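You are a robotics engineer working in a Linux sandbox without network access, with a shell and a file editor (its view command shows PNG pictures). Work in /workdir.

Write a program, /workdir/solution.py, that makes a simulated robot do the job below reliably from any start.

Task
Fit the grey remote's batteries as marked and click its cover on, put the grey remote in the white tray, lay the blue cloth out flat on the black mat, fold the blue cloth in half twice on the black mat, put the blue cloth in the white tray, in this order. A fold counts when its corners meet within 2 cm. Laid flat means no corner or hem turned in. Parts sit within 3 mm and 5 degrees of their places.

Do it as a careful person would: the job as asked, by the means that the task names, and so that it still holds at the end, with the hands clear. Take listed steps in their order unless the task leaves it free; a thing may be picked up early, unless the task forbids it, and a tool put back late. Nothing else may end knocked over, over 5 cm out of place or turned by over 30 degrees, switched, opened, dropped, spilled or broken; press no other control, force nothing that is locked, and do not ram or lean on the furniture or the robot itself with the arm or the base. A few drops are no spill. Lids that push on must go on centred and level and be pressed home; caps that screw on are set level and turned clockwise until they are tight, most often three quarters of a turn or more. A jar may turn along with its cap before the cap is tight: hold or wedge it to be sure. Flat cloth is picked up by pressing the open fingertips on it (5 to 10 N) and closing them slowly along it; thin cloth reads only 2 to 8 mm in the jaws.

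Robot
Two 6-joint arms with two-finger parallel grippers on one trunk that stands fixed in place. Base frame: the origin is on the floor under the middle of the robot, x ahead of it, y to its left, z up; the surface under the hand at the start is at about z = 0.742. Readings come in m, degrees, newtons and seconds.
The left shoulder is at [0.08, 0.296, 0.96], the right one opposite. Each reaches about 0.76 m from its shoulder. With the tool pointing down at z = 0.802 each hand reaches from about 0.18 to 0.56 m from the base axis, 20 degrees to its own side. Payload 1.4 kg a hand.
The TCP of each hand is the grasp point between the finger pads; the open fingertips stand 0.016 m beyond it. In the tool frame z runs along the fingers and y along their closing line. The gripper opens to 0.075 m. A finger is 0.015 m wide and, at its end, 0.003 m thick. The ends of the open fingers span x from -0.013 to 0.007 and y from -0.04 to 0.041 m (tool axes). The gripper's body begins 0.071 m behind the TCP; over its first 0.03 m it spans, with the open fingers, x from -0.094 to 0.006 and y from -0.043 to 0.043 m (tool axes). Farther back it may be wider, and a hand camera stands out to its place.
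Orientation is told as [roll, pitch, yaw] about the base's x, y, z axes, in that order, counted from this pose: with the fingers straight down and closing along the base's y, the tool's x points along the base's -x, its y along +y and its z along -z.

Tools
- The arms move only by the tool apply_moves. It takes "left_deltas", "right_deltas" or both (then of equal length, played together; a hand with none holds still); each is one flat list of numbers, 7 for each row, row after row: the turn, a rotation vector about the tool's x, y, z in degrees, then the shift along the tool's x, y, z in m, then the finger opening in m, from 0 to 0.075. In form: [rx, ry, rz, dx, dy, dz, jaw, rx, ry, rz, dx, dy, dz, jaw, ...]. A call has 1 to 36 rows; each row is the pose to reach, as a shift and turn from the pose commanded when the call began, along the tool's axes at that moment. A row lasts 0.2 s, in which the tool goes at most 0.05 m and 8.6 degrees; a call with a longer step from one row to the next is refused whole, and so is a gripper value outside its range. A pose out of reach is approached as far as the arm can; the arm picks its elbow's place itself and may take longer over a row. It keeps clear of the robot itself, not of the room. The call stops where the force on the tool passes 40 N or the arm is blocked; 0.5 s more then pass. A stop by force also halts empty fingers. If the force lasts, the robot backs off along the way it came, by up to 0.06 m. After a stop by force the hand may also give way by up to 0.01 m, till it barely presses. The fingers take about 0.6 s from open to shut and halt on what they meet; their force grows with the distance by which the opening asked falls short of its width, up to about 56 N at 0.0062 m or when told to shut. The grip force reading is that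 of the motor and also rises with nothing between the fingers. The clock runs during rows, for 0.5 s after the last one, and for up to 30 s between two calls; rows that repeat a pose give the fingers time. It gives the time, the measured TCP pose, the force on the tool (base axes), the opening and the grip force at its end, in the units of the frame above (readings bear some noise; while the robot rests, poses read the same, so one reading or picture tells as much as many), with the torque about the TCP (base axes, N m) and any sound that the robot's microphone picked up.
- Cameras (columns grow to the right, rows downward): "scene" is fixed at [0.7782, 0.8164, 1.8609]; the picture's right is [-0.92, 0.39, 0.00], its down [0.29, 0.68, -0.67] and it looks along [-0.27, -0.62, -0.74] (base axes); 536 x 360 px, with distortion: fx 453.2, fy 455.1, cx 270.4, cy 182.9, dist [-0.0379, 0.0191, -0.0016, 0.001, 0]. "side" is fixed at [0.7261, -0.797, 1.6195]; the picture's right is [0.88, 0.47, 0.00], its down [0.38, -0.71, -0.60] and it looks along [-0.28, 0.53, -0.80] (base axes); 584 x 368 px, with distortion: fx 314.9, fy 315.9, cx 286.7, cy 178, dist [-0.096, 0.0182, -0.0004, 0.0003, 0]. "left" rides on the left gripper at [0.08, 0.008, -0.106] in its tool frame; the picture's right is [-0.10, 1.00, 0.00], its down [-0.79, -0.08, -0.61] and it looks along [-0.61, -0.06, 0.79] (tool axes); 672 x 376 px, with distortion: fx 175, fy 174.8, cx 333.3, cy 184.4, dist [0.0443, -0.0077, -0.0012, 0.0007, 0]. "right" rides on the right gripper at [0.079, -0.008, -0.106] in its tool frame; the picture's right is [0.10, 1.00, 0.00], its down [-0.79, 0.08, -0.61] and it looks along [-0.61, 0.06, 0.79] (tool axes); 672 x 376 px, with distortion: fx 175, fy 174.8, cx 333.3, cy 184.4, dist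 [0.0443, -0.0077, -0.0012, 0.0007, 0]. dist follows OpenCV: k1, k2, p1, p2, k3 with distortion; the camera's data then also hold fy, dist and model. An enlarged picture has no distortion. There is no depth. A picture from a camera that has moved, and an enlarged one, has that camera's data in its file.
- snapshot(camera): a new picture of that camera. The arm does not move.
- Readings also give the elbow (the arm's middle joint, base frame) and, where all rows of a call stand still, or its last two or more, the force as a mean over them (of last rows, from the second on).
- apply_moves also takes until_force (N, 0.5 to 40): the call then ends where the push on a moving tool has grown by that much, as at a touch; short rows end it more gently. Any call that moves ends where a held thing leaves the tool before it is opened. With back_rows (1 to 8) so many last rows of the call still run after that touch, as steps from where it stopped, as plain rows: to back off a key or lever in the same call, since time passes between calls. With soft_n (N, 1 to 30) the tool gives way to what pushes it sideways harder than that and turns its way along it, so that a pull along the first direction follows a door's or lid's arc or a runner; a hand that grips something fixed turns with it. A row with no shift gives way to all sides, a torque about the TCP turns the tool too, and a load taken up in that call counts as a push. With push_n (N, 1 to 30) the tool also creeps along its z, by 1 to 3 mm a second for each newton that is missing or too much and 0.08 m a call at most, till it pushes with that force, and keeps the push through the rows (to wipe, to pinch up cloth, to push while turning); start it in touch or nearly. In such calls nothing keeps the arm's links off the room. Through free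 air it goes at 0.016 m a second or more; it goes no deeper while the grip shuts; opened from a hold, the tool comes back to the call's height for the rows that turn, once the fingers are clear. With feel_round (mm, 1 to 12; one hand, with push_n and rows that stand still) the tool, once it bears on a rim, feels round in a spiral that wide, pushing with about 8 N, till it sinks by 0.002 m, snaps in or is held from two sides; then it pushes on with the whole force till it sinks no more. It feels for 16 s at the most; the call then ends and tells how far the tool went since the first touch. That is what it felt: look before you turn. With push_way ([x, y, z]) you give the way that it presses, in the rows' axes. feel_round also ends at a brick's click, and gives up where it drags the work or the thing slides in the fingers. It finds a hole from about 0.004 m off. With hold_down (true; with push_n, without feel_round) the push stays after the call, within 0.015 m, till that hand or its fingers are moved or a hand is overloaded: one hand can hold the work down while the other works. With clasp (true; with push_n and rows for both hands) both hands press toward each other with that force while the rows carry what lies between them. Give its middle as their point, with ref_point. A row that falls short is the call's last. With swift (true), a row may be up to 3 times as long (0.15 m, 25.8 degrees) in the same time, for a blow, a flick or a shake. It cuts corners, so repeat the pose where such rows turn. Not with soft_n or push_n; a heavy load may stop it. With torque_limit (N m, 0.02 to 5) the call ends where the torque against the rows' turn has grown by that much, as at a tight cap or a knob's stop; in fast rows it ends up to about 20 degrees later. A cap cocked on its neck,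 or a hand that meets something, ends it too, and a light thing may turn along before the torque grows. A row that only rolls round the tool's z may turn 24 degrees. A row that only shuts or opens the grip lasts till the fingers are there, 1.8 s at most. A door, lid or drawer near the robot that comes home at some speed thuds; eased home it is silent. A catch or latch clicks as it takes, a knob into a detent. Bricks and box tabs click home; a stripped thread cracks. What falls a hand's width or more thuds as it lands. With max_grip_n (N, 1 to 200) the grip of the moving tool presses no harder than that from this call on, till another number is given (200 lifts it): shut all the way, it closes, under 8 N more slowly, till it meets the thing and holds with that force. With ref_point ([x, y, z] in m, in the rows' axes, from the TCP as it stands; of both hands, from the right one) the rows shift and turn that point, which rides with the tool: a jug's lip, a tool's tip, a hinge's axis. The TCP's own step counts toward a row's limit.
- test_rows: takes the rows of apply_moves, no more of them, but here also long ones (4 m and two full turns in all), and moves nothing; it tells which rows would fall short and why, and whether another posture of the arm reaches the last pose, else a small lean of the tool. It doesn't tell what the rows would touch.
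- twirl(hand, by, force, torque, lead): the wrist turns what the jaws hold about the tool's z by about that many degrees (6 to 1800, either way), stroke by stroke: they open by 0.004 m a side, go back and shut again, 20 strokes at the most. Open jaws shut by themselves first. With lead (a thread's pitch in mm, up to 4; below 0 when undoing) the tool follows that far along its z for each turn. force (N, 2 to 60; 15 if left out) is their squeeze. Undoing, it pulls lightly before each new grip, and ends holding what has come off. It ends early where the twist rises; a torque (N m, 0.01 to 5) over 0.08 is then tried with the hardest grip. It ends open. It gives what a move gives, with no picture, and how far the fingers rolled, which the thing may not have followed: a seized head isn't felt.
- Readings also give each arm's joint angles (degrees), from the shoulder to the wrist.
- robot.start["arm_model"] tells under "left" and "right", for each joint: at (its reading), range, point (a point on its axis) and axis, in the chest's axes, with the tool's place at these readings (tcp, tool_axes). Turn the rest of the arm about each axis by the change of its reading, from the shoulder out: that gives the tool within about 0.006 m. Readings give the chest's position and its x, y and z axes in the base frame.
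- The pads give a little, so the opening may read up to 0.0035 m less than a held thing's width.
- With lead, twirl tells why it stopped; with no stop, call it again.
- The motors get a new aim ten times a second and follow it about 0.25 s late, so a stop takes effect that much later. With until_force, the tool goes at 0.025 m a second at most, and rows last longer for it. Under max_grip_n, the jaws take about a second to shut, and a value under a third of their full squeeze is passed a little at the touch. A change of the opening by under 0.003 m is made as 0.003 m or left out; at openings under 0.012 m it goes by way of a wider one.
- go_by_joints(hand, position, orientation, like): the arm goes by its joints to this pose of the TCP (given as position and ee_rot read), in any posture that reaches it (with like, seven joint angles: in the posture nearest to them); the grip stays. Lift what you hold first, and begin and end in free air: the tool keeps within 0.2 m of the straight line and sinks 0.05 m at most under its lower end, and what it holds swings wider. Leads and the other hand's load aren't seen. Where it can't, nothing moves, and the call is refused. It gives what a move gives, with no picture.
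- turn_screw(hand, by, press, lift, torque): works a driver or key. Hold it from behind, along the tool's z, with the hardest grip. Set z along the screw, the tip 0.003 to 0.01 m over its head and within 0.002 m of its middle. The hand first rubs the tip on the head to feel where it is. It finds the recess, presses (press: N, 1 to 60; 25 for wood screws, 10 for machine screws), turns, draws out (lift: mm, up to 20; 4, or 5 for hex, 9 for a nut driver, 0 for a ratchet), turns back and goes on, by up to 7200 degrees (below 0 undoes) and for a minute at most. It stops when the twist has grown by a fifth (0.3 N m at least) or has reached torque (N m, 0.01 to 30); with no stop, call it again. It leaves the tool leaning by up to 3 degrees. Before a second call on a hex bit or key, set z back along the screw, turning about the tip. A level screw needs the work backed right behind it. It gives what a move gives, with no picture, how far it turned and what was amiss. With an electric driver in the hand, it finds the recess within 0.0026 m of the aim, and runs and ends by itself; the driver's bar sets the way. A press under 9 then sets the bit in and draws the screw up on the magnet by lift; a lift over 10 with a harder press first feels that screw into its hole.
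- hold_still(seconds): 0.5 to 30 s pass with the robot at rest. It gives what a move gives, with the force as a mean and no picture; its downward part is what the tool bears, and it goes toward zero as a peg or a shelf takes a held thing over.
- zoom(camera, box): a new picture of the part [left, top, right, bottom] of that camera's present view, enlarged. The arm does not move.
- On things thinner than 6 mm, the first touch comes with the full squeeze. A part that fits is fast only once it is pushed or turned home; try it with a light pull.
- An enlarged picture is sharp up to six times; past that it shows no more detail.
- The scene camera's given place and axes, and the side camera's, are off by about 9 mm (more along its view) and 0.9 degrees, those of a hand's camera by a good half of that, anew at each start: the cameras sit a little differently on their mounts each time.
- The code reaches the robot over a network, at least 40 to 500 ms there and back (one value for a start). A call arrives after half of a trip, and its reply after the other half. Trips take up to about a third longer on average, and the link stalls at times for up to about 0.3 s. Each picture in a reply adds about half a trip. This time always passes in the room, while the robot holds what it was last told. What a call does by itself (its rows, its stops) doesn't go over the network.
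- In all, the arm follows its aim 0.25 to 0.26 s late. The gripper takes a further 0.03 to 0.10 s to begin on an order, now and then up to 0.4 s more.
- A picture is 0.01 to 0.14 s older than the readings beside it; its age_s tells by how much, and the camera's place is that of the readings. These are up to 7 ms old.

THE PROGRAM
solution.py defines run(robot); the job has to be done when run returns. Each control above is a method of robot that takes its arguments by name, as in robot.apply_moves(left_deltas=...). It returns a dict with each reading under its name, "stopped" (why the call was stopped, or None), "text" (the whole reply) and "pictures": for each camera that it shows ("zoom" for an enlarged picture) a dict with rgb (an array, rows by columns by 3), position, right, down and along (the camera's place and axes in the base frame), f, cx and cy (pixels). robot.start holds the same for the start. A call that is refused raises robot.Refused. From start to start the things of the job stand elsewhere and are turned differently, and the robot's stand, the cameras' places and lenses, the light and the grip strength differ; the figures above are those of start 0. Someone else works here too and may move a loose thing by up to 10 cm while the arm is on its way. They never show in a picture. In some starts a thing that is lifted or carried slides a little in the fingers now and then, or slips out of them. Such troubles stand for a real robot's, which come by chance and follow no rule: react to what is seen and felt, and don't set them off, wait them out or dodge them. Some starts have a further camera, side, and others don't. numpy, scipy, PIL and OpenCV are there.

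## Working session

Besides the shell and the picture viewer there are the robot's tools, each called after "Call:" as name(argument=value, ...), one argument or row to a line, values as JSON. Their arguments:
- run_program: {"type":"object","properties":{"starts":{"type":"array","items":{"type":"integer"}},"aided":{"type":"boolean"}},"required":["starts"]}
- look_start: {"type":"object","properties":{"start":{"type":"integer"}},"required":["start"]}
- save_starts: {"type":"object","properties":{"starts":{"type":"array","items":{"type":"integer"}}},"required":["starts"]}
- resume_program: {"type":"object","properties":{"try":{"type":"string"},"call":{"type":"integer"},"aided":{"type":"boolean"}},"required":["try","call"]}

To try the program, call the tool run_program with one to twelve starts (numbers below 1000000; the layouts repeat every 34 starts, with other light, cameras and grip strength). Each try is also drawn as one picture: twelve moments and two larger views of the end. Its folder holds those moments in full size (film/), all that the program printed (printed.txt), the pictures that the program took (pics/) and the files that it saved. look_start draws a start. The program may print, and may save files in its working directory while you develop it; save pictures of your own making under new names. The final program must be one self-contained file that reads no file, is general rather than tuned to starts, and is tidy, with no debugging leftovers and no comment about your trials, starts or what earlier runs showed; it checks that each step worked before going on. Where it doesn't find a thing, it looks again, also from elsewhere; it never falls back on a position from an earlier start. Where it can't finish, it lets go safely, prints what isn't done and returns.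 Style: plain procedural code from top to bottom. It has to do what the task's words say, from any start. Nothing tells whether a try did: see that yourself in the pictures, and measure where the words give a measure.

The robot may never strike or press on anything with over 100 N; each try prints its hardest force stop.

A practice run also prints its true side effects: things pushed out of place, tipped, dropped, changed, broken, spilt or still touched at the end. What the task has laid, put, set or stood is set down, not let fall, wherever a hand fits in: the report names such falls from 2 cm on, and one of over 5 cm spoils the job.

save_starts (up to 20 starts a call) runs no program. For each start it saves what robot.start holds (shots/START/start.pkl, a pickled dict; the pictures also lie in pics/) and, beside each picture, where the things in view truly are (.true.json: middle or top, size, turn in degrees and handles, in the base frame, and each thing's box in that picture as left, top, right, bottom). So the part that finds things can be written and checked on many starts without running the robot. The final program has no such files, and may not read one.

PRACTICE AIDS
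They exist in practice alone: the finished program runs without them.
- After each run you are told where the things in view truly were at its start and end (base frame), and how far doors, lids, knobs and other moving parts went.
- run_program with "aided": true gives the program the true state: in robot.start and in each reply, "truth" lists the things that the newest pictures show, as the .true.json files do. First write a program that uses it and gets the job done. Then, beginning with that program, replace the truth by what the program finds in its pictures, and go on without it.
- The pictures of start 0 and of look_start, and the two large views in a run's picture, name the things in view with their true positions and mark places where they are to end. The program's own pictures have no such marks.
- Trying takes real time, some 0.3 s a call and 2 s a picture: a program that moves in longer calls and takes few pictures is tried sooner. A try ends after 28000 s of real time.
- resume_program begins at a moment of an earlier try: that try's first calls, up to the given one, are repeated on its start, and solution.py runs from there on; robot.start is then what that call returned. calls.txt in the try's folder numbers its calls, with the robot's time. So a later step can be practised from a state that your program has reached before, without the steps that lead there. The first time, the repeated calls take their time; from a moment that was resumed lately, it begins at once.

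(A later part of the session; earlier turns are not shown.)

```bash
cd /workdir; cat src/60_see.py src/75_spread.py
```

```text
# ---------------------------------------------------------------- seeing the cloth

CLOTH = 0.31  # the length of its sides
BLUE = 0.075  # from this share of blue on, a pixel shows the cloth


def square(middle, half):
    return at_height(middle, MAT_Z) + box_corners((-half, half), (-half, half), [0])


def blue_maps(views, grid):
    return np.array([sample(shades(view, 0.6).blue, project(view, grid)) for view in views])


def footprint(views):
    """The largest patch of the table that every camera which sees it shows as blue; None if there is none."""
    grid = np.dstack([TABLE, np.full(TABLE.shape[:2], MAT_Z + 0.002)])
    maps = blue_maps(views, grid)
    blue = ~(maps < BLUE).any(0) & (maps > BLUE).any(0) & S.table
    count, labels, stats, _ = cv2.connectedComponentsWithStats(blue.astype(np.uint8))
    if count < 2 or stats[1:, 4].max() * CELL ** 2 < 0.04 * CLOTH ** 2:
        return None
    mask = labels == 1 + stats[1:, 4].argmax()
    contour = max(cv2.findContours(mask.astype(np.uint8), cv2.RETR_EXTERNAL, cv2.CHAIN_APPROX_NONE)[0], key=len)[::-1, 0]
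    rim = grid[contour[:, 1], contour[:, 0]]
    rim = (np.roll(rim, 1, 0) + 2 * rim + np.roll(rim, -1, 0)) / 4
    length = np.r_[0, np.cumsum(np.linalg.norm(np.roll(rim, -1, 0) - rim, axis=1))]
    rim = np.column_stack([np.interp(np.arange(0, length[-1], CELL), length[:-1], rim[:, k], period=length[-1]) for k in range(3)])
    depth = cv2.distanceTransform(mask.astype(np.uint8), cv2.DIST_L2, 3)
    return SimpleNamespace(points=grid[mask], core=grid[depth > 0.6 * depth.max()], middle=grid[mask].mean(0), rim=rim,
                           corners=corners_of(rim), area=mask.sum() * CELL ** 2 / CLOTH ** 2)


def corners_of(rim):
    """The places where an outline juts out, counter-clockwise: their tip, inward way, angle and bluntness."""
    ahead, behind = unit(np.roll(rim, -10, 0) - rim), unit(np.roll(rim, 10, 0) - rim)
    bend = 180 - np.degrees(np.arctan2(np.cross(ahead, behind)[:, 2], (ahead * behind).sum(1))) % 360
    bend += np.linspace(0, 1e-6, len(bend))
    corners = []
    for k in np.flatnonzero(bend > 25):
        if bend[k] == np.take(bend, range(k - 10, k + 11), mode="wrap").max():
            near, far = (np.take(rim, [k + n, k - n], 0, mode="wrap") for n in (4, 18))
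            sides = unit(far - near)
            along = np.linalg.lstsq(np.column_stack([sides[0], -sides[1]]), near[1] - near[0], rcond=None)[0]
            corners.append(SimpleNamespace(tip=rim[k], inward=unit((far - rim[k]).sum(0)), blunt=np.linalg.norm(near[0] + along[0] * sides[0] - rim[k]),
                                           angle=np.degrees(np.arccos(np.clip(sides[0] @ sides[1], -1, 1)))))
    return corners


def stand_back():
    """Lift both hands to where their cameras overlook the mat."""
    paths, apart_way = {}, unit(at_height(place(aim("left")) - place(aim("right")), 0))
    for hand in HANDS:
        resync(hand)
        clear = reaching(hand, shift(0.03 * SIDE[hand] * (apart_way + Y) + max(0.86 - fingertips(hand)[2], 0) * Z) @ aim(hand))
        point = at_height(place(S.mat) + [-0.17, 0.21 * SIDE[hand], 0], 1.03)
        point = np.clip(point, [0.28, -0.38, 0], [0.34, 0.3, 2])
        overlook = leaning(hand, point, 0.7 * heading(place(S.mat) - point), 12 * unit(at_height(place(S.mat) - point, 0)))
        paths[hand] = swing(hand, *[clear] * reachable(hand, clear, 1), overlook)
    if not follow(paths, {hand: OPEN for hand in HANDS}, pause=2):
        raise Failed("an arm was stopped on its way")


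def survey():
    """The cloth's footprint, if it lies on the mat or close to it."""
    stand_back()
    views = [look_closely(name, square(place(S.mat), 0.25)) for name in S.lens]
    cloth = footprint(views)
    draw_survey(cloth, views)
    return cloth if cloth and np.abs(carry(inv(S.mat), cloth.middle)[:2]).max() < 0.2 else None


def find_heap():
    """Find the cloth anywhere on the table, looking from more and more places."""
    for hand in HANDS:
        for pose in [None] + vantage_poses(hand):
            if pose is not None:
                park(OTHER[hand])
                travel(hand, pose, pause=2)
            views = [look(name) for name in S.lens]
            cloth = footprint(views)
            draw_survey(cloth, views)
            if cloth and cloth.area > 0.1:
                return cloth
    raise Failed("the blue cloth was not found")


def blue_near(hand, guess, reach):
    """The points within reach of `guess` where the hand's camera shows the cloth."""
    steps = np.arange(-reach, reach, 0.001)
    grid = at_height(guess, MAT_Z + 0.002) + box_corners(steps, steps, [0])
    grid = grid[np.linalg.norm((grid - guess)[:, :2], axis=1) < reach]
    view = look_closely(hand, square(guess, reach)); LAST[:] = [view]
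    return grid[blue_maps([view], grid)[0] > 0.11]


def tip_of(points, guess, inward):
    """The point near `guess` that juts out farthest against the way `inward`."""
    if len(points) < 50:
        raise Failed("the cloth is not where it was")
    return points[np.argsort(points @ inward + 0.1 * np.linalg.norm(points - guess, axis=1))[:5]].mean(0)


def edge_near(view, guess, inward, width=0.016):
    """Where the cloth begins on the line through `guess` along `inward`."""
    steps = np.arange(-0.04, 0.04, 0.0005)
    lanes = np.linspace(-width, width, 9)[:, None] * np.cross(Z, inward)
    blue = blue_maps([view], at_height(guess, MAT_Z + 0.003) + steps[:, None, None] * inward + lanes)[0]
    begins = (blue[1:] > 0.11) & (blue[:-1] <= 0.11)
    if begins.any(0).sum() < 3:
        raise Failed("the cloth has moved")
    return guess + np.median(steps[begins.argmax(0)][begins.any(0)]) * inward


def four_corners(cloth):
    """The corners of the rectangle about the cloth, counter-clockwise from the near left one, and its own tips nearest to them."""
    box = np.insert(cv2.boxPoints(cv2.minAreaRect(cloth.rim[:, :2].astype(np.float32))), 2, cloth.middle[2], 1)
    angles = [(heading(point - cloth.middle) - 90) % 360 for point in box]
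    box = box[np.argsort(angles)]
    return box, np.array([cloth.rim[np.linalg.norm(cloth.rim - point, axis=1).argmin()] for point in box])


def is_rectangle(cloth, long, short, slack):
    """Whether the cloth lies on the mat as a rectangle with about these sides."""
    box, tips = four_corners(cloth)
    sides = np.linalg.norm(tips - np.roll(tips, 1, 0), axis=1)
    sides = np.roll(sides, int(sides[1] + sides[3] > sides[0] + sides[2]))
    fill = cloth.area * CLOTH ** 2 / cv2.contourArea(tips[:, :2].astype(np.float32))
    DBG('  rect', np.round(sides * 1000), 'fill %.2f' % fill, 'box', np.round(np.linalg.norm(box - tips, axis=1) * 1000))
    return np.abs(carry(inv(S.mat), cloth.rim)[:, :2]).max() < MAT_SIZE / 2 + 0.005 and np.abs(sides - [long, short] * 2).max() < slack and abs(fill - 1) < slack / short + 0.02


def flaws(cloth):
    """The corners that an outspread cloth's hems point to, how far it falls short of each, and how far the hems stray from straight."""
    box, hems, stray = four_corners(cloth)[0], [], []
    for start, end in zip(box, np.roll(box, -1, 0)):
        inward = np.cross(Z, unit(end - start))
        along, depth = (cloth.rim - start) @ (end - start) / np.linalg.norm(end - start) ** 2, (cloth.rim - start) @ inward
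        hem = (np.abs(along - 0.5) < 0.38) & (depth < 0.06)
        slope, offset = np.polyfit(along[hem], depth[hem], 1)
        hems.append((start + offset * inward, end - start + slope * inward))
        stray.append(np.abs(depth - offset - slope * along)[hem].max())
    corners = np.array([a + u * np.linalg.lstsq(np.column_stack([u, -v]), b - a, rcond=None)[0][0]
                        for (a, u), (b, v) in zip(np.roll(hems, 1, 0), hems)])
    short = [((corner - cloth.rim) @ unit(corner - corners.mean(0))).min() for corner in corners]
    return corners, np.array(short), max(stray)


def is_folded(cloth, times):
    """Whether the cloth lies on the mat, flat or folded in half once or twice. The longer it takes, the more curl may pass as flat."""
    if cloth is None or abs(cloth.area * 2 ** times - 1) > (0.25 if times else 0.12):
        return False
    if times:
        return is_rectangle(cloth, CLOTH / times, CLOTH / 2, 0.05 - 0.01 * times)
    corners, short, stray = flaws(cloth)
    sides = np.linalg.norm(corners - np.roll(corners, 1, 0), axis=1); DBG('  flaws', np.round(short * 1000), round(stray * 1000), 'sides', np.round(sides * 1000), 'slack', round(S.slack * 1000))
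    return is_rectangle(cloth, CLOTH, CLOTH, 0.016 + S.slack) and max(*short, stray - 0.005, (0.97 - cloth.area) * 0.3) < S.slack


def top_tip(view, corner, ways):
    """The tip of the uppermost layer about a corner: the innermost point from which fine lines run along both `ways`."""
    cell, length = 0.0004, 55
    steps = np.arange(-0.03, 0.075, cell)
    grid = at_height(corner, MAT_Z + 0.005) + steps[:, None, None] * ways[0] + steps[:, None] * ways[1]
    pixels = project(view, grid)
    light = np.log(sample(shades_of(view).light, pixels))
    on_cloth = cv2.dilate((sample(shades_of(view).blue, pixels) > 0.11).astype(np.uint8), np.ones((5, 5)))
    arms = []
    for image, where in ((light, on_cloth), (light.T, on_cloth.T)):
        slope = np.nan_to_num(np.gradient(cv2.GaussianBlur(image, (0, 0), sigmaX=2.5, sigmaY=0.8), axis=0))
        fine = np.abs(slope - cv2.GaussianBlur(slope, (0, 0), sigmaX=0.1, sigmaY=3))
        noise = np.median(fine[where > 0])
        lines = cv2.dilate(np.clip(fine / noise / 4 - 0.6, 0, 1) * where, np.ones((3, 1)))
        kernels = [cv2.line(np.zeros((2 * length + 1,) * 2, np.float32), (length, length), (2 * length, length + k), 1 / length) for k in range(-18, 19, 2)]
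        arms.append(np.max([cv2.filter2D(lines, -1, kernel, borderType=cv2.BORDER_CONSTANT) for kernel in kernels], axis=0))
    score = np.minimum(arms[0], arms[1].T)
    peaks = (score == cv2.dilate(score, np.ones((15, 15)))) & (score > 0.6)
    best = np.unravel_index(np.argmax(np.where(peaks, score + 12 * (steps[:, None] + steps), -9)), score.shape); LAST[:] = [light, lines.T, score, best]
    return grid[best] - 0.0015 * (ways[0] + ways[1]) if peaks.any() else None


# ---------------------------------------------------------------- spreading the cloth

def work_middle():
    """Where the cloth is laid: on the mat, a little toward where both arms reach best."""
    return at_height(place(S.mat) + np.clip([0.48, -0.06, 0] - place(S.mat), [-0.035, -0.03, 0], [0.045, 0.03, 0]), MAT_Z)


def near_edge():
    return work_middle() - CLOTH / 2 * X


def trail(hand, length):
    """Hang the cloth up from one hand, and lay this length of it across the mat, toward that hand's side."""
    side, height = SIDE[hand], max(length + 0.08, 0.34)
    start = np.array([min(work_middle()[0], 0.48), np.clip(S.mat[1, 3] + 0.015 - side * length / 2, -0.27, 0.25), 0])
    end = start + side * length * Y
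    start_leading(0.06)
    lead(station(np.clip(S.station[:3], [0.42, -1, 0], [0.6, 1, 2]), height - 0.08, S.station[3]),
         station(start, height, -90 * side), step=0.035, pause=2); scene(start + 0.95 * Z, 0.3)
    lead(station(start, length + 0.05, -90 * side), station(end - side * 0.06 * Y, 0.08, -90 * side),
         station(end, 0.014, -90 * side, 0, 30), step=0.022)
    let_go()


def fetch_heap():
    """Grab the cloth in its midst wherever it lies, and bring it onto the mat."""
    cloth = find_heap()
    for _ in range(3):
        hand = "left" if cloth.middle[1] > -0.02 else "right"
        park(OTHER[hand])
        points = cloth.core[np.argsort(np.linalg.norm(cloth.core - SHOULDER[hand], axis=1))]
        poses = (pinch_pose(hand, point, heading(point - SHOULDER[hand])) for point in points[len(points) // 3::-25])
        pose = first((pose for pose in poses if pose is not None), "the cloth is out of reach")
        rise(hand, 0.88)
        travel(hand, above(hand, pose, tips_of(pose), 0.13), 0.05, pause=1)
        before, cloth = cloth, footprint([look(name) for name in (*S.fixed, hand)])
        if cloth is None:
            break
        if np.linalg.norm(cloth.middle - before.middle) < 0.025:
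            if nip(hand, pose, 0.05) is None:
                break
            S.holds.append(hand)
            return trail(hand, 0.17)
    raise Failed("the cloth could not be grabbed")


def doubt(corner):
    """How unlike one of the cloth's own corners, lying free, a corner of its outline is."""
    tray = np.abs(carry(inv(S.place["tray"]), corner.tip)[:2]) - THINGS["tray"].half
    return max(corner.angle - 100, 0) / 25 + max(corner.blunt - 0.005, 0) / 0.008 + S.dice.normal(0, 0.15) + 99 * (tray.max() < 0.025)


def scoops(hand, cloth, corner, yaws):
    """The scoops at a corner that the hand can do, with their poses and how far each is from the first yaw and from upright."""
    for yaw in yaws:
        scoop = scoop_at(corner, yaw)
        pose = scoop_pose(hand, cloth.points, scoop)
        if pose is not None:
            yield scoop, pose, abs(yaw - yaws[0]) / 90 + (1 + pose[2, 2]) * 2


def draw_out(cloth):
    """Hang the cloth up by its sharpest corner and lay it down again, so that its folds fall open."""
    options = [(doubt(corner) - 8 * np.linalg.norm(corner.tip - cloth.middle) + strain / 2, hand, scoop)
               for corner in cloth.corners for hand in HANDS
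               for scoop, _, strain in scoops(hand, cloth, corner, heading(corner.tip - SHOULDER[hand]) + np.array([0, 30, -30, 60, -60, 90, -90]))
               if way(scoop.yaw - 90 * SIDE[hand]) @ corner.inward > 0.5]
    if not options:
        return fetch_heap()
    _, hand, scoop = min(options, key=lambda option: option[0]); DBG('draw out', hand, [c.tip is scoop.tip for c in cloth.corners].index(True), round(scoop.yaw), round(_, 2))
    park(OTHER[hand])
    take(hand, cloth, scoop)
    trail(hand, 0.34)


def make_room(hand, pose, scoop, other_pose, other_scoop):
    """Where a hand that has pinched can wait, so that the other one gets at its corner, and the trouble of it; or None."""
    away = unit(at_height(tips_of(pose) - tips_of(other_pose), 0))
    short = max(0.24 - np.linalg.norm(tips_of(pose) - tips_of(other_pose)), 0)
    others = other_pose, above(OTHER[hand], other_pose, other_scoop.tip)
    for lean, drawn in ((0, 0), (30, 0), (30, short)):
        wait = leaning(hand, tips_of(pose) + drawn * away + (0.012 + lean / 2500) * Z, scoop.yaw, -lean * away)
        if reachable(hand, wait) and all(arms_apart({hand: wait, OTHER[hand]: other}) > 0.045 for other in others):
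            return lean / 150 + 4 * drawn + 9 * max(0.28 - tips_of(wait)[0], 0), hand, wait
    return None


def best_pair(cloth, stale):
    """A plan for taking the two corners that most likely end a hem, and its cost."""
    doubts = [doubt(corner) + 1.2 * any(np.linalg.norm((corner.tip - point)[:2]) < 0.06 for point in stale) for corner in cloth.corners]
    pairs = []
    for (left, a), (right, b) in permutations(zip(cloth.corners, doubts), 2):
        length, facing = np.linalg.norm(left.tip - right.tip), wrap(heading(left.tip - right.tip) - 90)
        beyond = ((cloth.points - left.tip) @ way(facing) > 0).mean()
        if 0.12 < length < 0.36 and abs(facing) < 110:
            pairs.append((a + b + min(max(0.29 - length, 0) / 0.07, 1) + max(length - 0.32, 0) / 0.02 + 3 * min(beyond, 1 - beyond)
                          + abs(facing) / 200 + (0.5 * (beyond > 0.5) if cloth.area > 0.8 else 0.3 * (beyond < 0.5)), left, right, facing))
    best = SimpleNamespace(cost=4, scoops=None)
    for cost, left, right, facing in sorted(pairs, key=lambda pair: pair[0]):
        carried = station(np.maximum((left.tip + right.tip) / 2, [0.33, -1, 0]), 0.09, facing, max(np.linalg.norm(left.tip - right.tip) - 0.04, 0.2))
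        if cost > best.cost or not arms_apart(hold_poses(carried, HANDS)) > 0.035:
            continue
        ways = [list(scoops(hand, cloth, corner, facing - SIDE[hand] * np.array([90, 70, 110, 45, 20, 0, -25])))
                for hand, corner in zip(HANDS, (left, right))]
        for (a, pose_a, strain_a), (b, pose_b, strain_b) in sorted(product(*ways), key=lambda both: both[0][2] + both[1][2]):
            total = cost + (strain_a + strain_b) / 2
            if total > best.cost:
                break
            for trouble, hand, wait in filter(None, (make_room("left", pose_a, a, pose_b, b), make_room("right", pose_b, b, pose_a, a))):
                if total + trouble < best.cost:
                    best = SimpleNamespace(cost=total + trouble, scoops={"left": a, "right": b}, first=hand, wait=wait)
    return best if best.scoops else None


def hang_up(point):
    """Lift the cloth that both hands hold clear of the mat, and return the span at which it is taut."""
    start_leading(0.09, 0.33)
    lead(station(point, LENGTH + 0.05, 0, S.station[4]))
    return stretch()


def lay_down(span, toward):
    """Lay the hanging cloth out, with the hands going toward the robot (1) or away from it (-1). Returns where they let go."""
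    end = work_middle() - toward * (CLOTH / 2 - 0.018) * X
    lead(station(end + toward * 0.345 * X, LENGTH + 0.05, 0, span), pause=1)
    lead(*(station(end + toward * along * X, height, 0, span, roll * (toward > 0)) for along, height, roll in
           ((0.345, LENGTH + 0.013, 0), (0.3, 0.25, 0), (0.2, 0.24, 0), (0.12, 0.18, 0), (0.04, 0.06, 0), (0, 0.008, 0))), step=0.018, pause=1)
    points, S.laid_toward = [fingertips(hand) for hand in HANDS], toward
    let_go(toward)
    return points


def lay_out(cloth, pair):
    """Hang the cloth up from both hands and lay it down, on that side of them on which it lay."""
    left, right = (pair.scoops[hand].tip for hand in HANDS)
    toward = 1 if np.cross(right - left, cloth.middle - left)[2] > 0 else -1
    park(OTHER[pair.first])
    take(pair.first, cloth, pair.scoops[pair.first])
    check_holds(follow({pair.first: swing(pair.first, pair.wait, step=0.015)}))
    try:
        take(OTHER[pair.first], cloth, pair.scoops[OTHER[pair.first]], 0.045)
    except Failed as trouble:
        if cloth.area > 0.7:
            raise
        print(f"{trouble}; drawing the cloth out with one hand"); DBG('MISHAP', trouble)
        rise(OTHER[pair.first], 0.9)
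        park(OTHER[pair.first])
        trail(pair.first, 0.34)
        return []
    span = hang_up(work_middle()); DBG('   toward', toward)
    return lay_down(span, toward)


def smooth(corner, middle):
    """Stroke a curled corner outward with one hand, while the other one holds the cloth down."""
    out = unit(at_height(corner - middle, 0))
    hand = "left" if out[1] > 0 else "right"
    start = stroking(hand, corner - 0.06 * out, out)
    end = leaning(hand, tips_of(start) + 0.055 * out, heading(-start[:3, 0]))
    pins = (corner - back * out for back in np.arange(0.13, 0.34, 0.02))
    point = next((point for point in pins if arms_apart({hand: start, OTHER[hand]: slanted(OTHER[hand], point, 0)}) > 0.05), None)
    if point is None or not (reachable(hand, start) and reachable(hand, end) and reachable(OTHER[hand], slanted(OTHER[hand], point, 0), clear=0.015)):
        return DBG('  cannot smooth', corner)
    park(OTHER[hand])
    rise(hand, MAT_Z + 0.07)
    travel(hand, reaching(hand, shift(0, 0, 0.07) @ start), 0)
    pin(OTHER[hand], point)
    stroke(hand, start, end)
    unpin(OTHER[hand]); tc('smoothed')


def spread_further(cloth):
    """One move toward a flat cloth. Where two hands have gained nothing for a while, it is drawn out anew by one."""
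    memo, outspread = S.spreading, cloth and cloth.area > 0.88
    if outspread:
        corners, short, stray = flaws(cloth)
        S.slack = min(S.slack + 0.001, 0.016)
        curl = np.maximum(short - 0.008, 0).sum()
        if stray < 0.03 and 0 < curl < memo.curl - 0.004:
            memo.curl = curl
            for corner in corners[short > 0.008]:
                smooth(corner, cloth.middle)
            return
    memo.curl = 1
    memo.stalls, memo.area = (0, cloth.area) if cloth and cloth.area > memo.area + 0.04 else (memo.stalls + 1, memo.area)
    patience = 8 if memo.area > 0.9 else 4 if memo.area > 0.8 else 2
    pair = cloth and memo.stalls < patience and best_pair(cloth, [] if outspread and memo.stalls % 3 < 2 else memo.stale)
    if pair:
        DBG('pair', round(pair.cost, 2), pair.first, [([c.tip is s.tip for c in cloth.corners].index(True), round(s.yaw)) for s in pair.scoops.values()], 'stalls', memo.stalls)
        memo.stale = lay_out(cloth, pair)
        return
    forget_spreading()
    if cloth:
        draw_out(cloth)
    else:
        fetch_heap()


def forget_spreading():
    S.spreading = SimpleNamespace(stale=[], area=0, stalls=0, curl=1)
```

```bash
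cd /workdir; cat dev/dbg.py dev/p.py dev/full.py dev/cl.py dev/x.py dev/b.sh dev/ll.sh dev/l1.sh dev/l2.sh dev/l3.py dev/t19.py
```

```text
# ---- development helpers
import pickle, time, os, sys, traceback
np.set_printoptions(precision=4,suppress=True,linewidth=170)
T0=time.time()
def DBG(*a):
    with open('log.txt','a') as f: print('[%5.0f|%4.0f]'%(S.reading['t'],time.time()-T0),*a,file=f)
def save_state(name):
    pickle.dump({k:v for k,v in S.__dict__.items() if k not in('robot',)},open(name+'.pkl','wb'))
    DBG('STATE',name,'call',S.robot.calls)
class Spy:
    def __init__(s,robot,calls=0): s.r=robot;s.calls=calls;s.start=robot.start;s.Refused=robot.Refused;s.last=robot.start;s.truth={}; s.keep(robot.start)
    def keep(s,r):
        for n in {t['name'] for t in r.get('truth',[])}: s.truth[n]=[t for t in r['truth'] if t['name']==n]
    def __getattr__(s,n):
        def f(**k):
            s.calls+=1;r=getattr(s.r,n)(**k);s.last=r;s.keep(r)
            if n not in('snapshot','zoom','test_rows'):
                ex=[l for l in r['text'].split('\n') if not l.startswith(('t:','left_','right_','chest','left joints','right joints','stops so far'))]
                tag=' '.join(ex)
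                for a,b in(('would meet the other arm','MEET'),('held thing left','left tool'),('was blocked','blocked')):
                    if a in tag and 'leant' not in tag: tag=b
                if ex and tag!=s.__dict__.get('tag'): DBG('   >>',s.calls,tag)
                if tag=='blocked' or 'passed its limit' in tag: DBG('   STOP',' '.join(ex)[:200],[(r[h+'_position'],r[h+'_contact_force'],r[h+'_ft_torque'],r[h+'_joint angles'],np.round(S.goal[h])) for h in HANDS])
                s.tag=tag
            return r
        return f
def load_state(robot,path,calls):
    S.__dict__.update(pickle.load(open(path,'rb')));S.robot=Spy(robot,calls)
def truth(name): return S.robot.truth.get(name)
def show(h,tag=''):
    a,n=aim(h),now(h);r=S.reading
    DBG(tag,h,'p',place(n),'err',np.round((place(n)-place(a))*1000,1),np.round(twist_of(n@inv(a)),1),'F',r[h+'_contact_force'],'gap',gap(h),r[h+'_finger_force'],'q',np.round(S.motor[h]))
def keep(view,name):
    pickle.dump(view,open(name+'.view','wb'));cv2.imwrite(name+'.png',view.rgb[...,::-1]);return view
def guard(f):
    def run(robot):
        try: f(robot)
        except Exception: DBG(traceback.format_exc())
    return run
def W(p):
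    m=truth('black mat')[0]['top']; return carry(S.mat@turn(2,wrap(-yaw_of(S.mat),90)+yaw_of(S.mat))@shift(-np.array(m)),p)
def tcorners(): return W(np.array(truth('blue cloth')[0]['own_corners']))
def tcloth(tag=''):
    c=truth('blue cloth')[0];DBG(tag,'cloth',np.round(tcorners(),3).tolist(),'open',c['lies_open'],'top',c['top_z'])
def shot(name,cam,centre,half=0.22):
    v=look_closely(cam,np.array(centre)+box_corners(*[(-half*.7,half*.7)]*3));return keep(v,name)
def overlay(view,things,name=None):
    im=view.rgb[...,::-1].copy()
    for pose,pieces in things:
        for piece in pieces:
            for p in silhouette(view,pose,piece,4)[1]:
                if np.isfinite(p).all(): cv2.circle(im,tuple(np.round(p).astype(int).tolist()),0,(0,255,255),-1)
    if name: cv2.imwrite(name+'.png',im)
    return im
NK=[0]
def keep_fit(view,things):
    NK[0]+=1;overlay(view,[(p,THINGS[n].pieces) for p,n in things],'f%02d'%NK[0])
    pickle.dump((SimpleNamespace(**{k:v for k,v in view.__dict__.items() if k!='shades'}),things),open('f%02d.view'%NK[0],'wb'))
def tparts():
    look('scene');r=truth('grey remote')[0];R=shift(r['centre'])@turn(2,r['yaw']+180)@shift(0,0,-.011)
    DBG('TRUE',[(n[:3],np.round(carry(inv(R),t['centre'])*1000).tolist(),round(wrap(t['yaw']-r['yaw']+180)),t['tilt']) for n in('red battery','battery cover') for t in truth(n) or []])
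def save_state(name):
    pickle.dump({k:v for k,v in S.__dict__.items() if k not in('robot','views')},open(name+'.pkl','wb'))
    DBG('STATE',name,'call',S.robot.calls)
def rec(tag,goal):
    h=S.load.hand;DBG('  ',tag,np.round(place(inv(S.place['remote']@shift(place(goal)))@now(h)@S.load.held)*1000,1),S.reading[h+'_contact_force'])
def tparts():
    if not S.robot.truth: return
    look('scene');r=truth('grey remote')[0];R=shift(r['centre'])@turn(2,r['yaw']+180)@shift(0,0,-.011)
    DBG('TRUE',[(n[:3],np.round(carry(inv(R),t['centre'])*1000).tolist(),round(wrap(t['yaw']-r['yaw']+180)),t['tilt']) for n in('red battery','battery cover') for t in truth(n) or []])
NP=[0]
def pic(im,kind):
    NP[0]+=1;cv2.imwrite('%s%03d.png'%(kind,NP[0]),im);return NP[0]
def mark(view,points):
    im=view.rgb[...,::-1].copy()
    for p,c in zip(points,((0,255,255),(0,0,255),(0,255,0),(255,0,255))):
        if p is not None and np.isfinite(project(view,np.array([p]))).all(): cv2.circle(im,tuple(np.round(project(view,np.array([p]))[0]).astype(int).tolist()),4,c,-1)
    pic(im,'m')
PEEK=[True]
def peek(hand):
    if PEEK[0]: mark(look_closely(hand,carry(now(hand),box_corners((-0.035,0.035),(-0.04,0.04),(TIP,)))),carry(now(hand),box_corners((0,),(-gap(hand)/2,gap(hand)/2),(TIP,))))
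def draw_survey(cloth,views):
    m=place(S.mat) if cloth is None or np.abs(cloth.middle-place(S.mat))[:2].max()<.2 else cloth.middle
    c=.0014;st=np.arange(.27,-.27,-c);g=np.stack(np.broadcast_arrays(m[0]+st[:,None],m[1]+st[None],MAT_Z+.002),-1)
    tops=[np.stack([sample(v.rgb[...,k].astype(np.float32),project(v,g)) for k in(2,1,0)],-1) for v in views]
    im=np.nan_to_num(tops[[v.name for v in views].index('scene')]).astype(np.uint8)
    px=lambda p:(int(round((m[1]+.27-p[1])/c)),int(round((m[0]+.27-p[0])/c)))
    t=truth('blue cloth')
    if t:
        for p in tcorners(): cv2.circle(im,px(p),5,(0,0,255),1)
    if cloth:
        for p in cloth.rim[::2]: cv2.circle(im,px(p),0,(255,255,255),-1)
        for k,v in enumerate(cloth.corners): cv2.circle(im,px(v.tip),2,(0,255,255),-1);cv2.putText(im,str(k),px(v.tip-.02*v.inward+[-.005,.005,0]),0,.45,(0,255,255),1)
        cv2.putText(im,'%.2f'%cloth.area+(' (%.2f)'%t[0]['lies_open'] if t else ''),(5,im.shape[0]-8),0,.6,(255,255,255),1)
    n=pic(im,'s');pickle.dump((cloth,tcorners() if t else None,t,S.mat,[SimpleNamespace(**{k:v for k,v in w.__dict__.items() if k!='shades'}) for w in views]),open('s%03d.sv'%n,'wb'))
    if cloth: DBG('SURVEY',n,'area %.2f'%cloth.area,[(k,round(v.angle),round(v.blunt*1000)) for k,v in enumerate(cloth.corners)])
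def tc(tag):
    if not S.robot.truth: return
    look('scene');p=tcorners();c=truth('blue cloth')[0]
    DBG(tag,np.round(p*1000-[0,0,742]).astype(int).tolist(),'open',c['lies_open'],'top',round(c['top_z']*1000-742),'d',sorted(round(np.linalg.norm(p[i]-p[j])*1000) for i in range(4) for j in range(i)))
def old_state(robot,path,calls):
    load_state(robot,path,calls);S.tint={n:np.ones(3,np.float32) for n in S.lens};S.heard=[];S.holds=[]
    for n in S.lens: learn_tint(look(n))
    S.table=within(S.mat,.3,.5)
LAST=[]
def scene(c,h=.16):
    if PEEK[0]: pic(shot('x','scene',c,h).rgb[...,::-1],'m')
def start_number(): return int(os.getcwd().split('start')[-1])
def bench(robot,run='086'):
    S.__dict__.update(pickle.load(open('/workdir/runs/%s_start%d/stowed.pkl'%(run,start_number()),'rb')));S.robot=Spy(robot,0)
    S.link={};note(robot.start);S.wary=0;S.grazed=False;S.fallen=set();S.unsure=set(HANDS);S.holds=[];S.dice=np.random.default_rng(0);S.slack=.02
    S.jaw={h:min(gap(h),OPEN) for h in HANDS};S.goal={h:S.link[h].copy() for h in HANDS};S.command={h:S.motor[h].copy() for h in HANDS}
    forget_spreading()
def keep_top(view,corner,ways,tip):
    t=None
    if S.robot.truth:
        look('scene');t=tcorners()
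        DBG('   top',None if tip is None else np.round(np.dot(ways,tip-corner)*1000),'true',[np.round(np.r_[np.dot(ways,p-corner),p[2]-MAT_Z]*1000).astype(int).tolist() for p in t if np.linalg.norm(p-corner)<.08])
    mark(view,[corner+.003*Z,None,tip]);n='h%03d'%NP[0]
    pickle.dump(SimpleNamespace(**{k:v for k,v in view.__dict__.items() if k!='shades'}),open(n+'.view','wb'));pickle.dump((t,corner,ways),open(n+'.tc','wb'))
P=SimpleNamespace(d2=.035,o2=.04,k2=.014,x2=.009,apart=.01,n=18)
if 'start' in os.getcwd():
    _k=start_number()
    P.roll=(0,20,40)[_k%3];P.H=(.06,.12,.24)[(_k+_k//3)%3]
_run=run
@guard
def run(robot):
    _run(Spy(robot))
# cloth only; the small parts stay where they are
@guard
def run(robot):
    begin(Spy(robot));S.place,S.filled,S.load,S.holds,S.fallen={},[],None,[],set()
    get_bearings();S.table=table_cells(look_over());PEEK[0]=False
    t=find_tray();S.place['remote']=t@shift(.103,0,0);save_state('stowed')
    do_cloth();save_state('end')
@guard
def run(robot):
    bench(robot,'107');PEEK[0]=True
    cloth=pickle.load(open('/workdir/runs/120_start71/s013.sv','rb'))[0];tc('now')
    fold_again(cloth)
    cloth=survey();tc('now');save_state('f2')
    if is_folded(cloth,2): stow_cloth(cloth)
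#!/bin/bash
cd /workdir; cat "$@" > solution.py; python3 -m py_compile solution.py
#!/bin/bash
# ll.sh n [regex]: logs of the last n run folders
cd /workdir; date +%H:%M; for R in $(ls -dt runs/*|head -$1|tac); do echo "== $R"; grep -E "${2:-.}" $R/log.txt | grep -v -E '^ *(File|try: f)|~~|\^\^' | sed -E 's/^\[ *([0-9]+)\|[ 0-9]+\]/\1/; s/np.float(32|64)//g; s/ +/ /g; s/\.0\b//g; s/, /,/g' | cut -c1-${W:-170} | tail -${T:-60}; done
#!/bin/bash
# l1.sh run_start [regex] : one log
cd /workdir; grep -E "${2:-.}" runs/$1/log.txt | grep -v -E '^ *(File|try: f)|~~|\^\^' | sed -E 's/^\[ *([0-9]+)\|[ 0-9]+\]/\1/; s/np.float(32|64)//g; s/ +/ /g; s/\.0\b//g; s/, /,/g' | cut -c1-${W:-170}
#!/bin/bash
# spreading log
cd /workdir; awk '/STATE stowed/{p=1} /STATE fold0/{if(!ALL){print; exit}} p' runs/$1/log.txt | grep -E 'SURVEY|flaws|pair|draw out|MISHAP|STOP|MEET|cannot|  now|span|toward' | sed -E 's/^\[ *([0-9]+)\|[ 0-9]+\]/\1/; s/np.float(32|64)//g; s/ +/ /g; s/\.0\b//g; s/, /,/g; s/\. / /g; s/\.\]/]/g' | python3 -c "
import sys,re
o=''
for l in sys.stdin:
    t,l=l.rstrip().split(' ',1)
    if l.startswith('SURVEY'): print(o);o=t+' S'+l.split()[1]+' '+l.split()[3]
    elif l.startswith('now'): m=re.search(r'open (\S+) top (\d+) d (.*)',l);o+=' (%s %s%s)'%(m[1],m[2],' '+m[3] if float(m[1])>.85 else '')
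    elif l.startswith('pair'): o+=' P'+l.split()[1]
    elif l.startswith('toward'): o+=' t'+l.split()[1]
    elif l.startswith('span'): o+=' '+l.split()[1][1:]
    else: o+=' |'+l[:75].replace('flaws ','').replace('sides ','').replace('slack ','<')
print(o)"
import sys,re,glob
# fold log: python3 dev/l3.py RUN [starts]
run=sys.argv[1]
for d in sorted(glob.glob('/workdir/runs/%s_start*'%run)):
    s=d.split('start')[-1]
    if len(sys.argv)>2 and s not in sys.argv[2:]: continue
    print('==',s);o=''
    for l in open(d+'/log.txt'):
        m=re.match(r'\[ *(\d+)\|[ \d]+\] *(.*)',l)
        if not m: continue
        t,x=m[1],m[2]
        dd=re.search(r'open (\S+) top (\d+) d \[(.*)\]',x)
        if x.startswith('STATE fold'): print(o);o=' %s F%s/%s'%(t,x.split()[1][4:].split('_')[0],x.split()[-1])
        elif x.startswith('MISHAP'): o+=' !'+x[7:32]
        elif x.startswith('miss'): o+=' '+re.sub(r"[ '{}]|\.0|left|right|misses|:",'',x)
        elif dd and not o.split()[1:2]==['F-1'] and o:
            v=[int(k) for k in dd[3].split(',')];tag=x.split()[0]
            if tag in('now','off','splayed','placed'): o+=' %s(%s)'%(tag[0],'%d,%d'%tuple(v[:2]) if v[-1]>200 and v[0]<150 else dd[1] if v[0]>=150 else v[-1])
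        elif dd and x.startswith('now'): o+=' '+dd[1][1:]
    print(o)
import re,glob,numpy as np,sys
for f in sorted(glob.glob('runs/1[0-9][0-9]_*/log.txt')):
    if len(sys.argv)>1 and not re.search(sys.argv[1],f): continue
    L=open(f).read().split('\n');last=None;st={}
    for l in L:
        m=re.search(r'\] +(\w+) (\[\[.*?\]\]) open',l)
        if not m: continue
        k,p=m.group(1),np.array(eval(m.group(2)),float)
        if k in('now','slid','stroked'): last=p if 'splayed' not in st else last
        if k=='taken': st={'before':last}
        st[k]=p
        if k=='splayed' and st.get('before') is not None:
            b=st['before'];o=np.argsort(b[:,2]);R=np.array([[1,1],[-1,1]])/2**.5
            print(f[5:16],end=' ')
            for n in('before','off','splayed'):
                q=st[n][o];print(n[:3],' '.join('%3d,%3d,%2d|'%(*(R@(v-q[0])[:2]),v[2]) for v in q[1:]),'z0 %d'%q[0,2],'D%d'%max(np.linalg.norm(u-v) for u in q for v in q),end='   ')
            print();st={}
```

```bash
cd /workdir; python3 dev/t19.py | cut -c1-230; cat src/20_motion.py
```

```text
101_start37 bef  12, -7, 8|  25,-15,14|  -2,  4,18| z0 1 D34   off  12,-10,22|  19,-14,22|   0,  4,24| z0 3 D30   spl  15,-11,12|  25,-16,14|   2,  9,14| z0 3 D35   
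101_start38 bef   0,-24, 5|  20,-21, 9|  14,-26, 9| z0 1 D31   off   0,-17, 9|  19, -9,16|  11,-11,14| z0 3 D24   spl   2,-19, 7|  19,-16,10|  10,-17,10| z0 6 D25   
101_start40 bef   7, -3, 2|   9,  6, 3|  16,  6, 9| z0 1 D19   off   2, -9, 7|  11, -5,13|  14,-12,14| z0 8 D19   spl   0, -7, 4|   7,-12,12|  12,-16,12| z0 4 D22   
101_start41 bef -21, 13, 3|  17,  7, 7|   0,  6,18| z0 1 D40   off -16, 18,12|  14,  5,16|  -4,  3,19| z0 3 D33   spl -21, 19, 6|   5,  1, 8| -10, -4,12| z0 3 D32   
105_start22 bef   5, -8, 7|   2, -1, 7|   6,-13, 8| z0 1 D16   off   0,-13,12|   0, -6,13|  -3,-17,18| z0 3 D23   spl   2,-12, 7|  -5, -5, 3|   0,-17, 8| z0 3 D18   
106_start45 bef   9,  9, 7|  -5,  5, 8|  -3,  2, 9| z0 4 D16   off   7, -1,38|  -2, 11,18|   0, -7,24| z0 7 D31   spl   7,  0,24|  -2, 12,15|  -3,  4,17| z0 5 D20   
106_start50 bef  -3,  0, 9|  -3,  6,12|   2,  1,15| z0 1 D14   off  12,-10,20|   3,  0,16|   3,  3,32| z0 3 D29   spl  17,-17,15|   4,  0,16|   7,  1,25| z0 3 D27   
106_start54 bef   0,-13, 2|  -7, -9, 6|   0,-19, 7| z0 1 D20   off  13, -6,16|  -2, -5,15|   1, -5,21| z0 13 D16   spl  24,-12,11|   0,-14, 8|   4,-14,11| z0 3 D28   
106_start56 bef  -2,  4, 5|   2,  1, 8|  -2, -6,10| z0 1 D12   off  21,  7,25|  11, -5,40|  10, -2,23| z0 3 D39   spl  27,  9,19|  13, -2,26|   9, -4,16| z0 3 D33   
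106_start57 bef  -1, -1, 7|   8, -4,14|   4, -7,17| z0 4 D15   off  -7,  6,15|  -2,  2,23|   0,  6,20| z0 12 D11   spl  -9,  7, 8|  -5,  9,15|  -6, 10,13| z0 11 D12   
107_start63 bef  12,-16, 3|  -4,  3, 6|   2, -7,18| z0 1 D27   off  -8, -4,15| -24, -9,20| -44,-21,18| z0 13 D49   spl  -9, -4,15| -25, -8,21| -44,-19,18| z0 13 D48   
107_start66 bef -12, 33,12|  -9, -2,14|  -7,  7,15| z0 3 D37   off -11,  1,23|  53,-52, 3| -36, -4, 3| z0 16 D102   spl  -9,  2,25|  49,-57, 3| -35, -1, 3| z0 15 D101   
127_start71 bef  -7, -4, 8|  -4,  0,11|  -5, -4,12| z0 1 D13   off  -4,  0,25| -17,  4,27| -17,  0,25| z0 3 D30   spl -16, -4, 8| -18,  4, 7| -21,  2, 5| z0 3 D21   
133_start71 bef   4,  6, 7|  -7, -1,10|   0,  2,13| z0 1 D14   off   8, 15,17|  11, 26,18|   4,  8,24| z0 3 D32   spl   4,  9,10|   0, 21,16|   3,  9,12| z0 3 D25   
# ---------------------------------------------------------------- motion

def read_pose(hand):
    pose = shift(S.reading[hand + "_position"])
    pose[:3, :3] = Rotation.from_euler("xyz", S.reading[hand + "_ee_rot"], degrees=True).as_matrix()
    return pose @ turn(1, 180)


def note_joints(hand, pose):
    """Keep the motor angles, and the link angles that trail them by the backlash."""
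    q = inverse(hand, pose)
    S.motor[hand] = np.delete(S.reading[hand + "_joint angles"], 2) if np.isnan(q).any() or q[2] < 22 else q
    S.link[hand] = np.clip(S.link.get(hand, S.motor[hand]), S.motor[hand] - PLAY, S.motor[hand] + PLAY)


def listen(reply):
    S.heard += [line for line in reply["text"].lower().splitlines() if line.startswith("heard")]
    return reply


def note(reply):
    S.reading = listen(reply)
    for hand in HANDS:
        note_joints(hand, read_pose(hand))
    return reply


def now(hand):
    return true_pose(hand, S.link[hand])


def aim(hand):
    return true_pose(hand, S.goal[hand])


def gap(hand):
    return S.reading[hand + "_finger_gap"]


def rest(seconds):
    note(S.robot.hold_still(seconds=seconds))


def line(hand, poses, step=0.03):
    """Joint angles along straight lines from the present aim through the poses."""
    path, start = [], aim(hand)
    for pose in poses:
        count = int(np.ceil(max(np.linalg.norm(place(pose) - place(start)) / step,
                                np.linalg.norm(twist_of(inv(start) @ pose)) / 7, 1e-6)))
        path += [between(start, pose, k / count) for k in range(1, count + 1)]
        start = pose
    return track(hand, path)


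def track(hand, poses):
    if min(room(hand, pose) for pose in poses) < 1:
        raise Failed(f"the {hand} hand cannot reach {np.round(place(poses[-1]), 3)}")
    return [joints_for(hand, pose) for pose in poses]


def with_friction(hand, path):
    """Commands that lead each joint by its friction, on the side to which it is going."""
    commands, last = [], S.link[hand]
    lead = np.clip(S.command[hand] - last, friction(hand, last, False), friction(hand, last, True))
    for q in path:
        going = np.abs(q - last) > 0.06
        lead = np.where(going, friction(hand, q, q > last), lead)
        last = np.where(going, q, last)
        commands.append(np.clip(last + lead, JOINT_LOW, JOINT_HIGH - 0.5))
    return commands


def rows_needed(hand, start, end):
    """Into how many rows an even change of the joint angles must be cut."""
    for count in range(1, 200):
        poses = [forward(hand, q) for q in np.linspace(start, end, count + 1)]
        steps = (inv(a) @ b for a, b in zip(poses, poses[1:]))
        if all(np.linalg.norm(place(step)) < 0.047 and np.linalg.norm(twist_of(step)) < 8.3 for step in steps):
            return count
    raise Failed("a pose is out of reach")


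def play(commands, jaws=None, **options):
    """Send rows of joint commands, for one hand or both; False if the call was stopped."""
    if any(np.isnan(rows).any() for rows in commands.values()):
        raise Failed("a pose is out of reach")
    count = max(len(rows) for rows in commands.values())
    rows = {hand: [] for hand in commands}
    last = {hand: S.command[hand] for hand in commands}
    for k in range(count):
        goal = {hand: path[min(k, len(path) - 1)] for hand, path in commands.items()}
        parts = max(rows_needed(hand, last[hand], goal[hand]) for hand in commands)
        for hand in commands:
            jaw = (jaws or {}).get(hand, S.jaw[hand])
            jaw = jaw[min(k, len(jaw) - 1)] if np.ndim(jaw) else jaw
            rows[hand] += [(last[hand] + (goal[hand] - last[hand]) * n / parts, jaw) for n in range(1, parts + 1)]
        last = goal
    for first in range(0, len(rows[hand]), 36):
        deltas = {}
        for hand in commands:
            back = inv(forward(hand, S.command[hand]))
            steps = [(back @ forward(hand, q), jaw) for q, jaw in rows[hand][first:first + 36]]
            deltas[hand + "_deltas"] = [float(v) for step, jaw in steps for v in (*twist_of(step), *place(step), jaw)]
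        try:
            reply = note(S.robot.apply_moves(**deltas, **options))
        except S.robot.Refused as refusal:
            raise Failed(f"a move was refused: {refusal}") from refusal
        for hand in commands:
            S.command[hand], S.jaw[hand] = rows[hand][first:first + 36][-1]
        if reply["stopped"] or "short" in reply["text"]:
            S.grazed |= "robot's body" in reply["text"]
            for hand in HANDS if reply["stopped"] else commands:  # a stop drops what both arms were told
                S.command[hand], S.goal[hand] = S.motor[hand].copy(), S.link[hand].copy()
                S.unsure.add(hand)
            return False
    return True


def follow(paths, jaws=None, pause=0, **options):
    """Move along joint paths, then stand for `pause` rows."""
    commands = {hand: with_friction(hand, path) for hand, path in paths.items()}
    for hand, path in paths.items():
        S.goal[hand] = path[-1]
    return play({hand: rows + rows[-1:] * pause for hand, rows in commands.items()}, jaws, **options)


def go(hand, *poses, jaw=None, step=0.03, pause=0, **options):
    return follow({hand: line(hand, poses, step)}, None if jaw is None else {hand: jaw}, pause, **options)


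def grip(hand, jaw, pause=0, **options):
    return play({hand: [S.command[hand]] * (1 + pause)}, {hand: jaw}, **options)


def bearing(hand, q, force):
    """The joint commands under which the soft arm, standing at q, presses its fingertips on with `force`."""
    pose, points, axes = chain(hand, q)
    give = np.degrees(np.cross(axes, carry(pose, [0, 0, TIP]) - points) @ force / STIFFNESS)
    return q + give + friction(hand, q, give > 0) * np.minimum(np.abs(give), 1) * [1, 1, 1, 0, 0, 0]


def resync(hand):
    """After a stop the commanded pose is not known; in free air, set it anew."""
    if hand in S.unsure:
        pose = forward(hand, S.command[hand])
        angles = Rotation.from_matrix((pose @ turn(1, 180))[:3, :3]).as_euler("xyz", degrees=True)
        try:
            note(S.robot.go_by_joints(hand=hand, position=place(pose).tolist(), orientation=angles.tolist()))
            S.unsure.discard(hand)
        except S.robot.Refused:
            pass


def swing(hand, *poses, step=0.04):
    """Joint angles from the present aim through the poses, evenly in every joint."""
    path = [S.goal[hand]]
    for end in track(hand, poses):
        far = np.linalg.norm(place(forward(hand, end)) - place(forward(hand, path[-1])))
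        path += list(np.linspace(path[-1], end, int(max(far / step, np.abs(end - path[-1]).max() / 7.5)) + 2)[1:])
    return path[1:]


def together(paths):
    """Joint paths drawn out to the same length."""
    count = max(len(path) for path in paths.values())
    parts = np.arange(1, count + 1) / count
    return {hand: list(np.column_stack([np.interp(parts * len(path), range(len(path) + 1), angles) for angles in np.transpose([S.goal[hand], *path])]))
            for hand, path in paths.items()}


def travel(hand, pose, jaw=None, pause=0):
    """Swing to a pose through free air."""
    resync(hand)
    if not follow({hand: swing(hand, pose)}, None if jaw is None else {hand: jaw}, pause):
        raise Failed(f"the {hand} arm was stopped on its way")


def glide(hand, pose, jaw=None, pause=0, step=0.04):
    """Like travel, but with the tool on a straight line, bent outward where the robot itself is in the way."""
    resync(hand)
    path, start = swing(hand, pose, step=step), place(aim(hand))
    for k, q in enumerate(path[:-1]):
        station = moved_to(true_pose(hand, q), start + (place(pose) - start) * (k + 1) / len(path))
        options_here = (shift(out, 0, out / 3) @ station for out in np.arange(0, 0.09, 0.015))
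        path[k] = next((joints_for(hand, option) for option in options_here if reachable(hand, option, 1)), q)
    if not follow({hand: path}, None if jaw is None else {hand: jaw}, pause):
        raise Failed(f"the {hand} hand was stopped on its way")


def fingertips(hand):
    return carry(aim(hand), [0, 0, TIP])


def rise(hand, height, jaw=None):
    """Lift the fingertips to at least this height, giving way toward the shoulder at the end of the reach."""
    start = aim(hand)
    up = max(height - fingertips(hand)[2], 0)
    inward = unit(at_height(SHOULDER[hand] - place(start), 0))
    for back in np.arange(0, 0.12, 0.01):
        pose = shift(up * Z + back * inward) @ start
        if room(hand, pose) > 1.5:
            return go(hand, pose, jaw=jaw, step=0.025) if up else True
    return False


def press(hand, force):
    """Push down with this force where the fingertips now stand; 0 eases the push off."""
    S.goal[hand] = S.link[hand].copy()
    start, end = S.command[hand], bearing(hand, S.link[hand], -force * Z)
    return play({hand: [start + (end - start) * part for part in (0.25, 0.5, 0.75, 1, 1)]})


def settle(hand, pose, within=0.001, tries=6, height=0.0028):
    """Edge the tool to a nearby pose. The heavy joints move in jerks, so the wrist takes out the last millimetres."""
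    for _ in range(tries):
        q, off = S.link[hand], place(pose) - place(now(hand))
        turned = twist_of(pose @ inv(now(hand)))
        if np.hypot(*off[:2]) < within and abs(off[2]) < height and np.linalg.norm(turned) < 1.5:
            return True
        if np.hypot(*off[:2]) > 0.004 or abs(off[2]) > height or np.linalg.norm(turned[:2]) > 1.5:
            step = track(hand, [pose])[0] - q
            step[np.abs(step) < [0.1, 0.25, 0.25, 0.15, 0.15, 0.3]] = 0
        else:
            tcp, points, axes = chain(hand, q)
            effect = np.column_stack([np.cross(axes, place(tcp) - points)[:, :2], axes[:, 2] * 0.03])[3:]
            step = np.r_[0, 0, 0, np.degrees(np.linalg.solve(effect.T, [*off[:2], np.radians(turned[2]) * 0.03]))]
            step[np.abs(step) < [0, 0, 0, 0.08, 0.08, 0.3]] = 0
        sign, lag = np.sign(step), S.command[hand] - q
        lead = sign * np.maximum(sign * lag, 0.7 * np.abs(friction(hand, q, step > 0)))
        S.goal[hand] = q + step
        if not play({hand: [np.where(sign, q + 0.9 * step + lead, S.command[hand])] * 2}):
            return False
    return False


def begin(robot):
    S.__dict__.clear()
    S.robot, S.heard, S.unsure, S.wary, S.grazed = robot, [], set(HANDS), 0, False
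    S.motor, S.link, S.lens, S.mount, S.fixed, S.tint = {}, {}, {}, {}, {}, {}
    S.errors = {hand: ERROR_MEAN.copy() for hand in HANDS}
    note(robot.start)
    S.jaw = {hand: min(gap(hand), OPEN) for hand in HANDS}
    S.goal = {hand: S.link[hand].copy() for hand in HANDS}
    S.command = {hand: S.motor[hand].copy() for hand in HANDS}
    for name, picture in robot.start["pictures"].items():
        S.lens[name], S.tint[name] = lens_of(picture), np.ones(3, np.float32)
        if name in HANDS:
            S.mount[name] = inv(read_pose(name)) @ given_pose(picture)
        else:
            S.fixed[name] = given_pose(picture)
```

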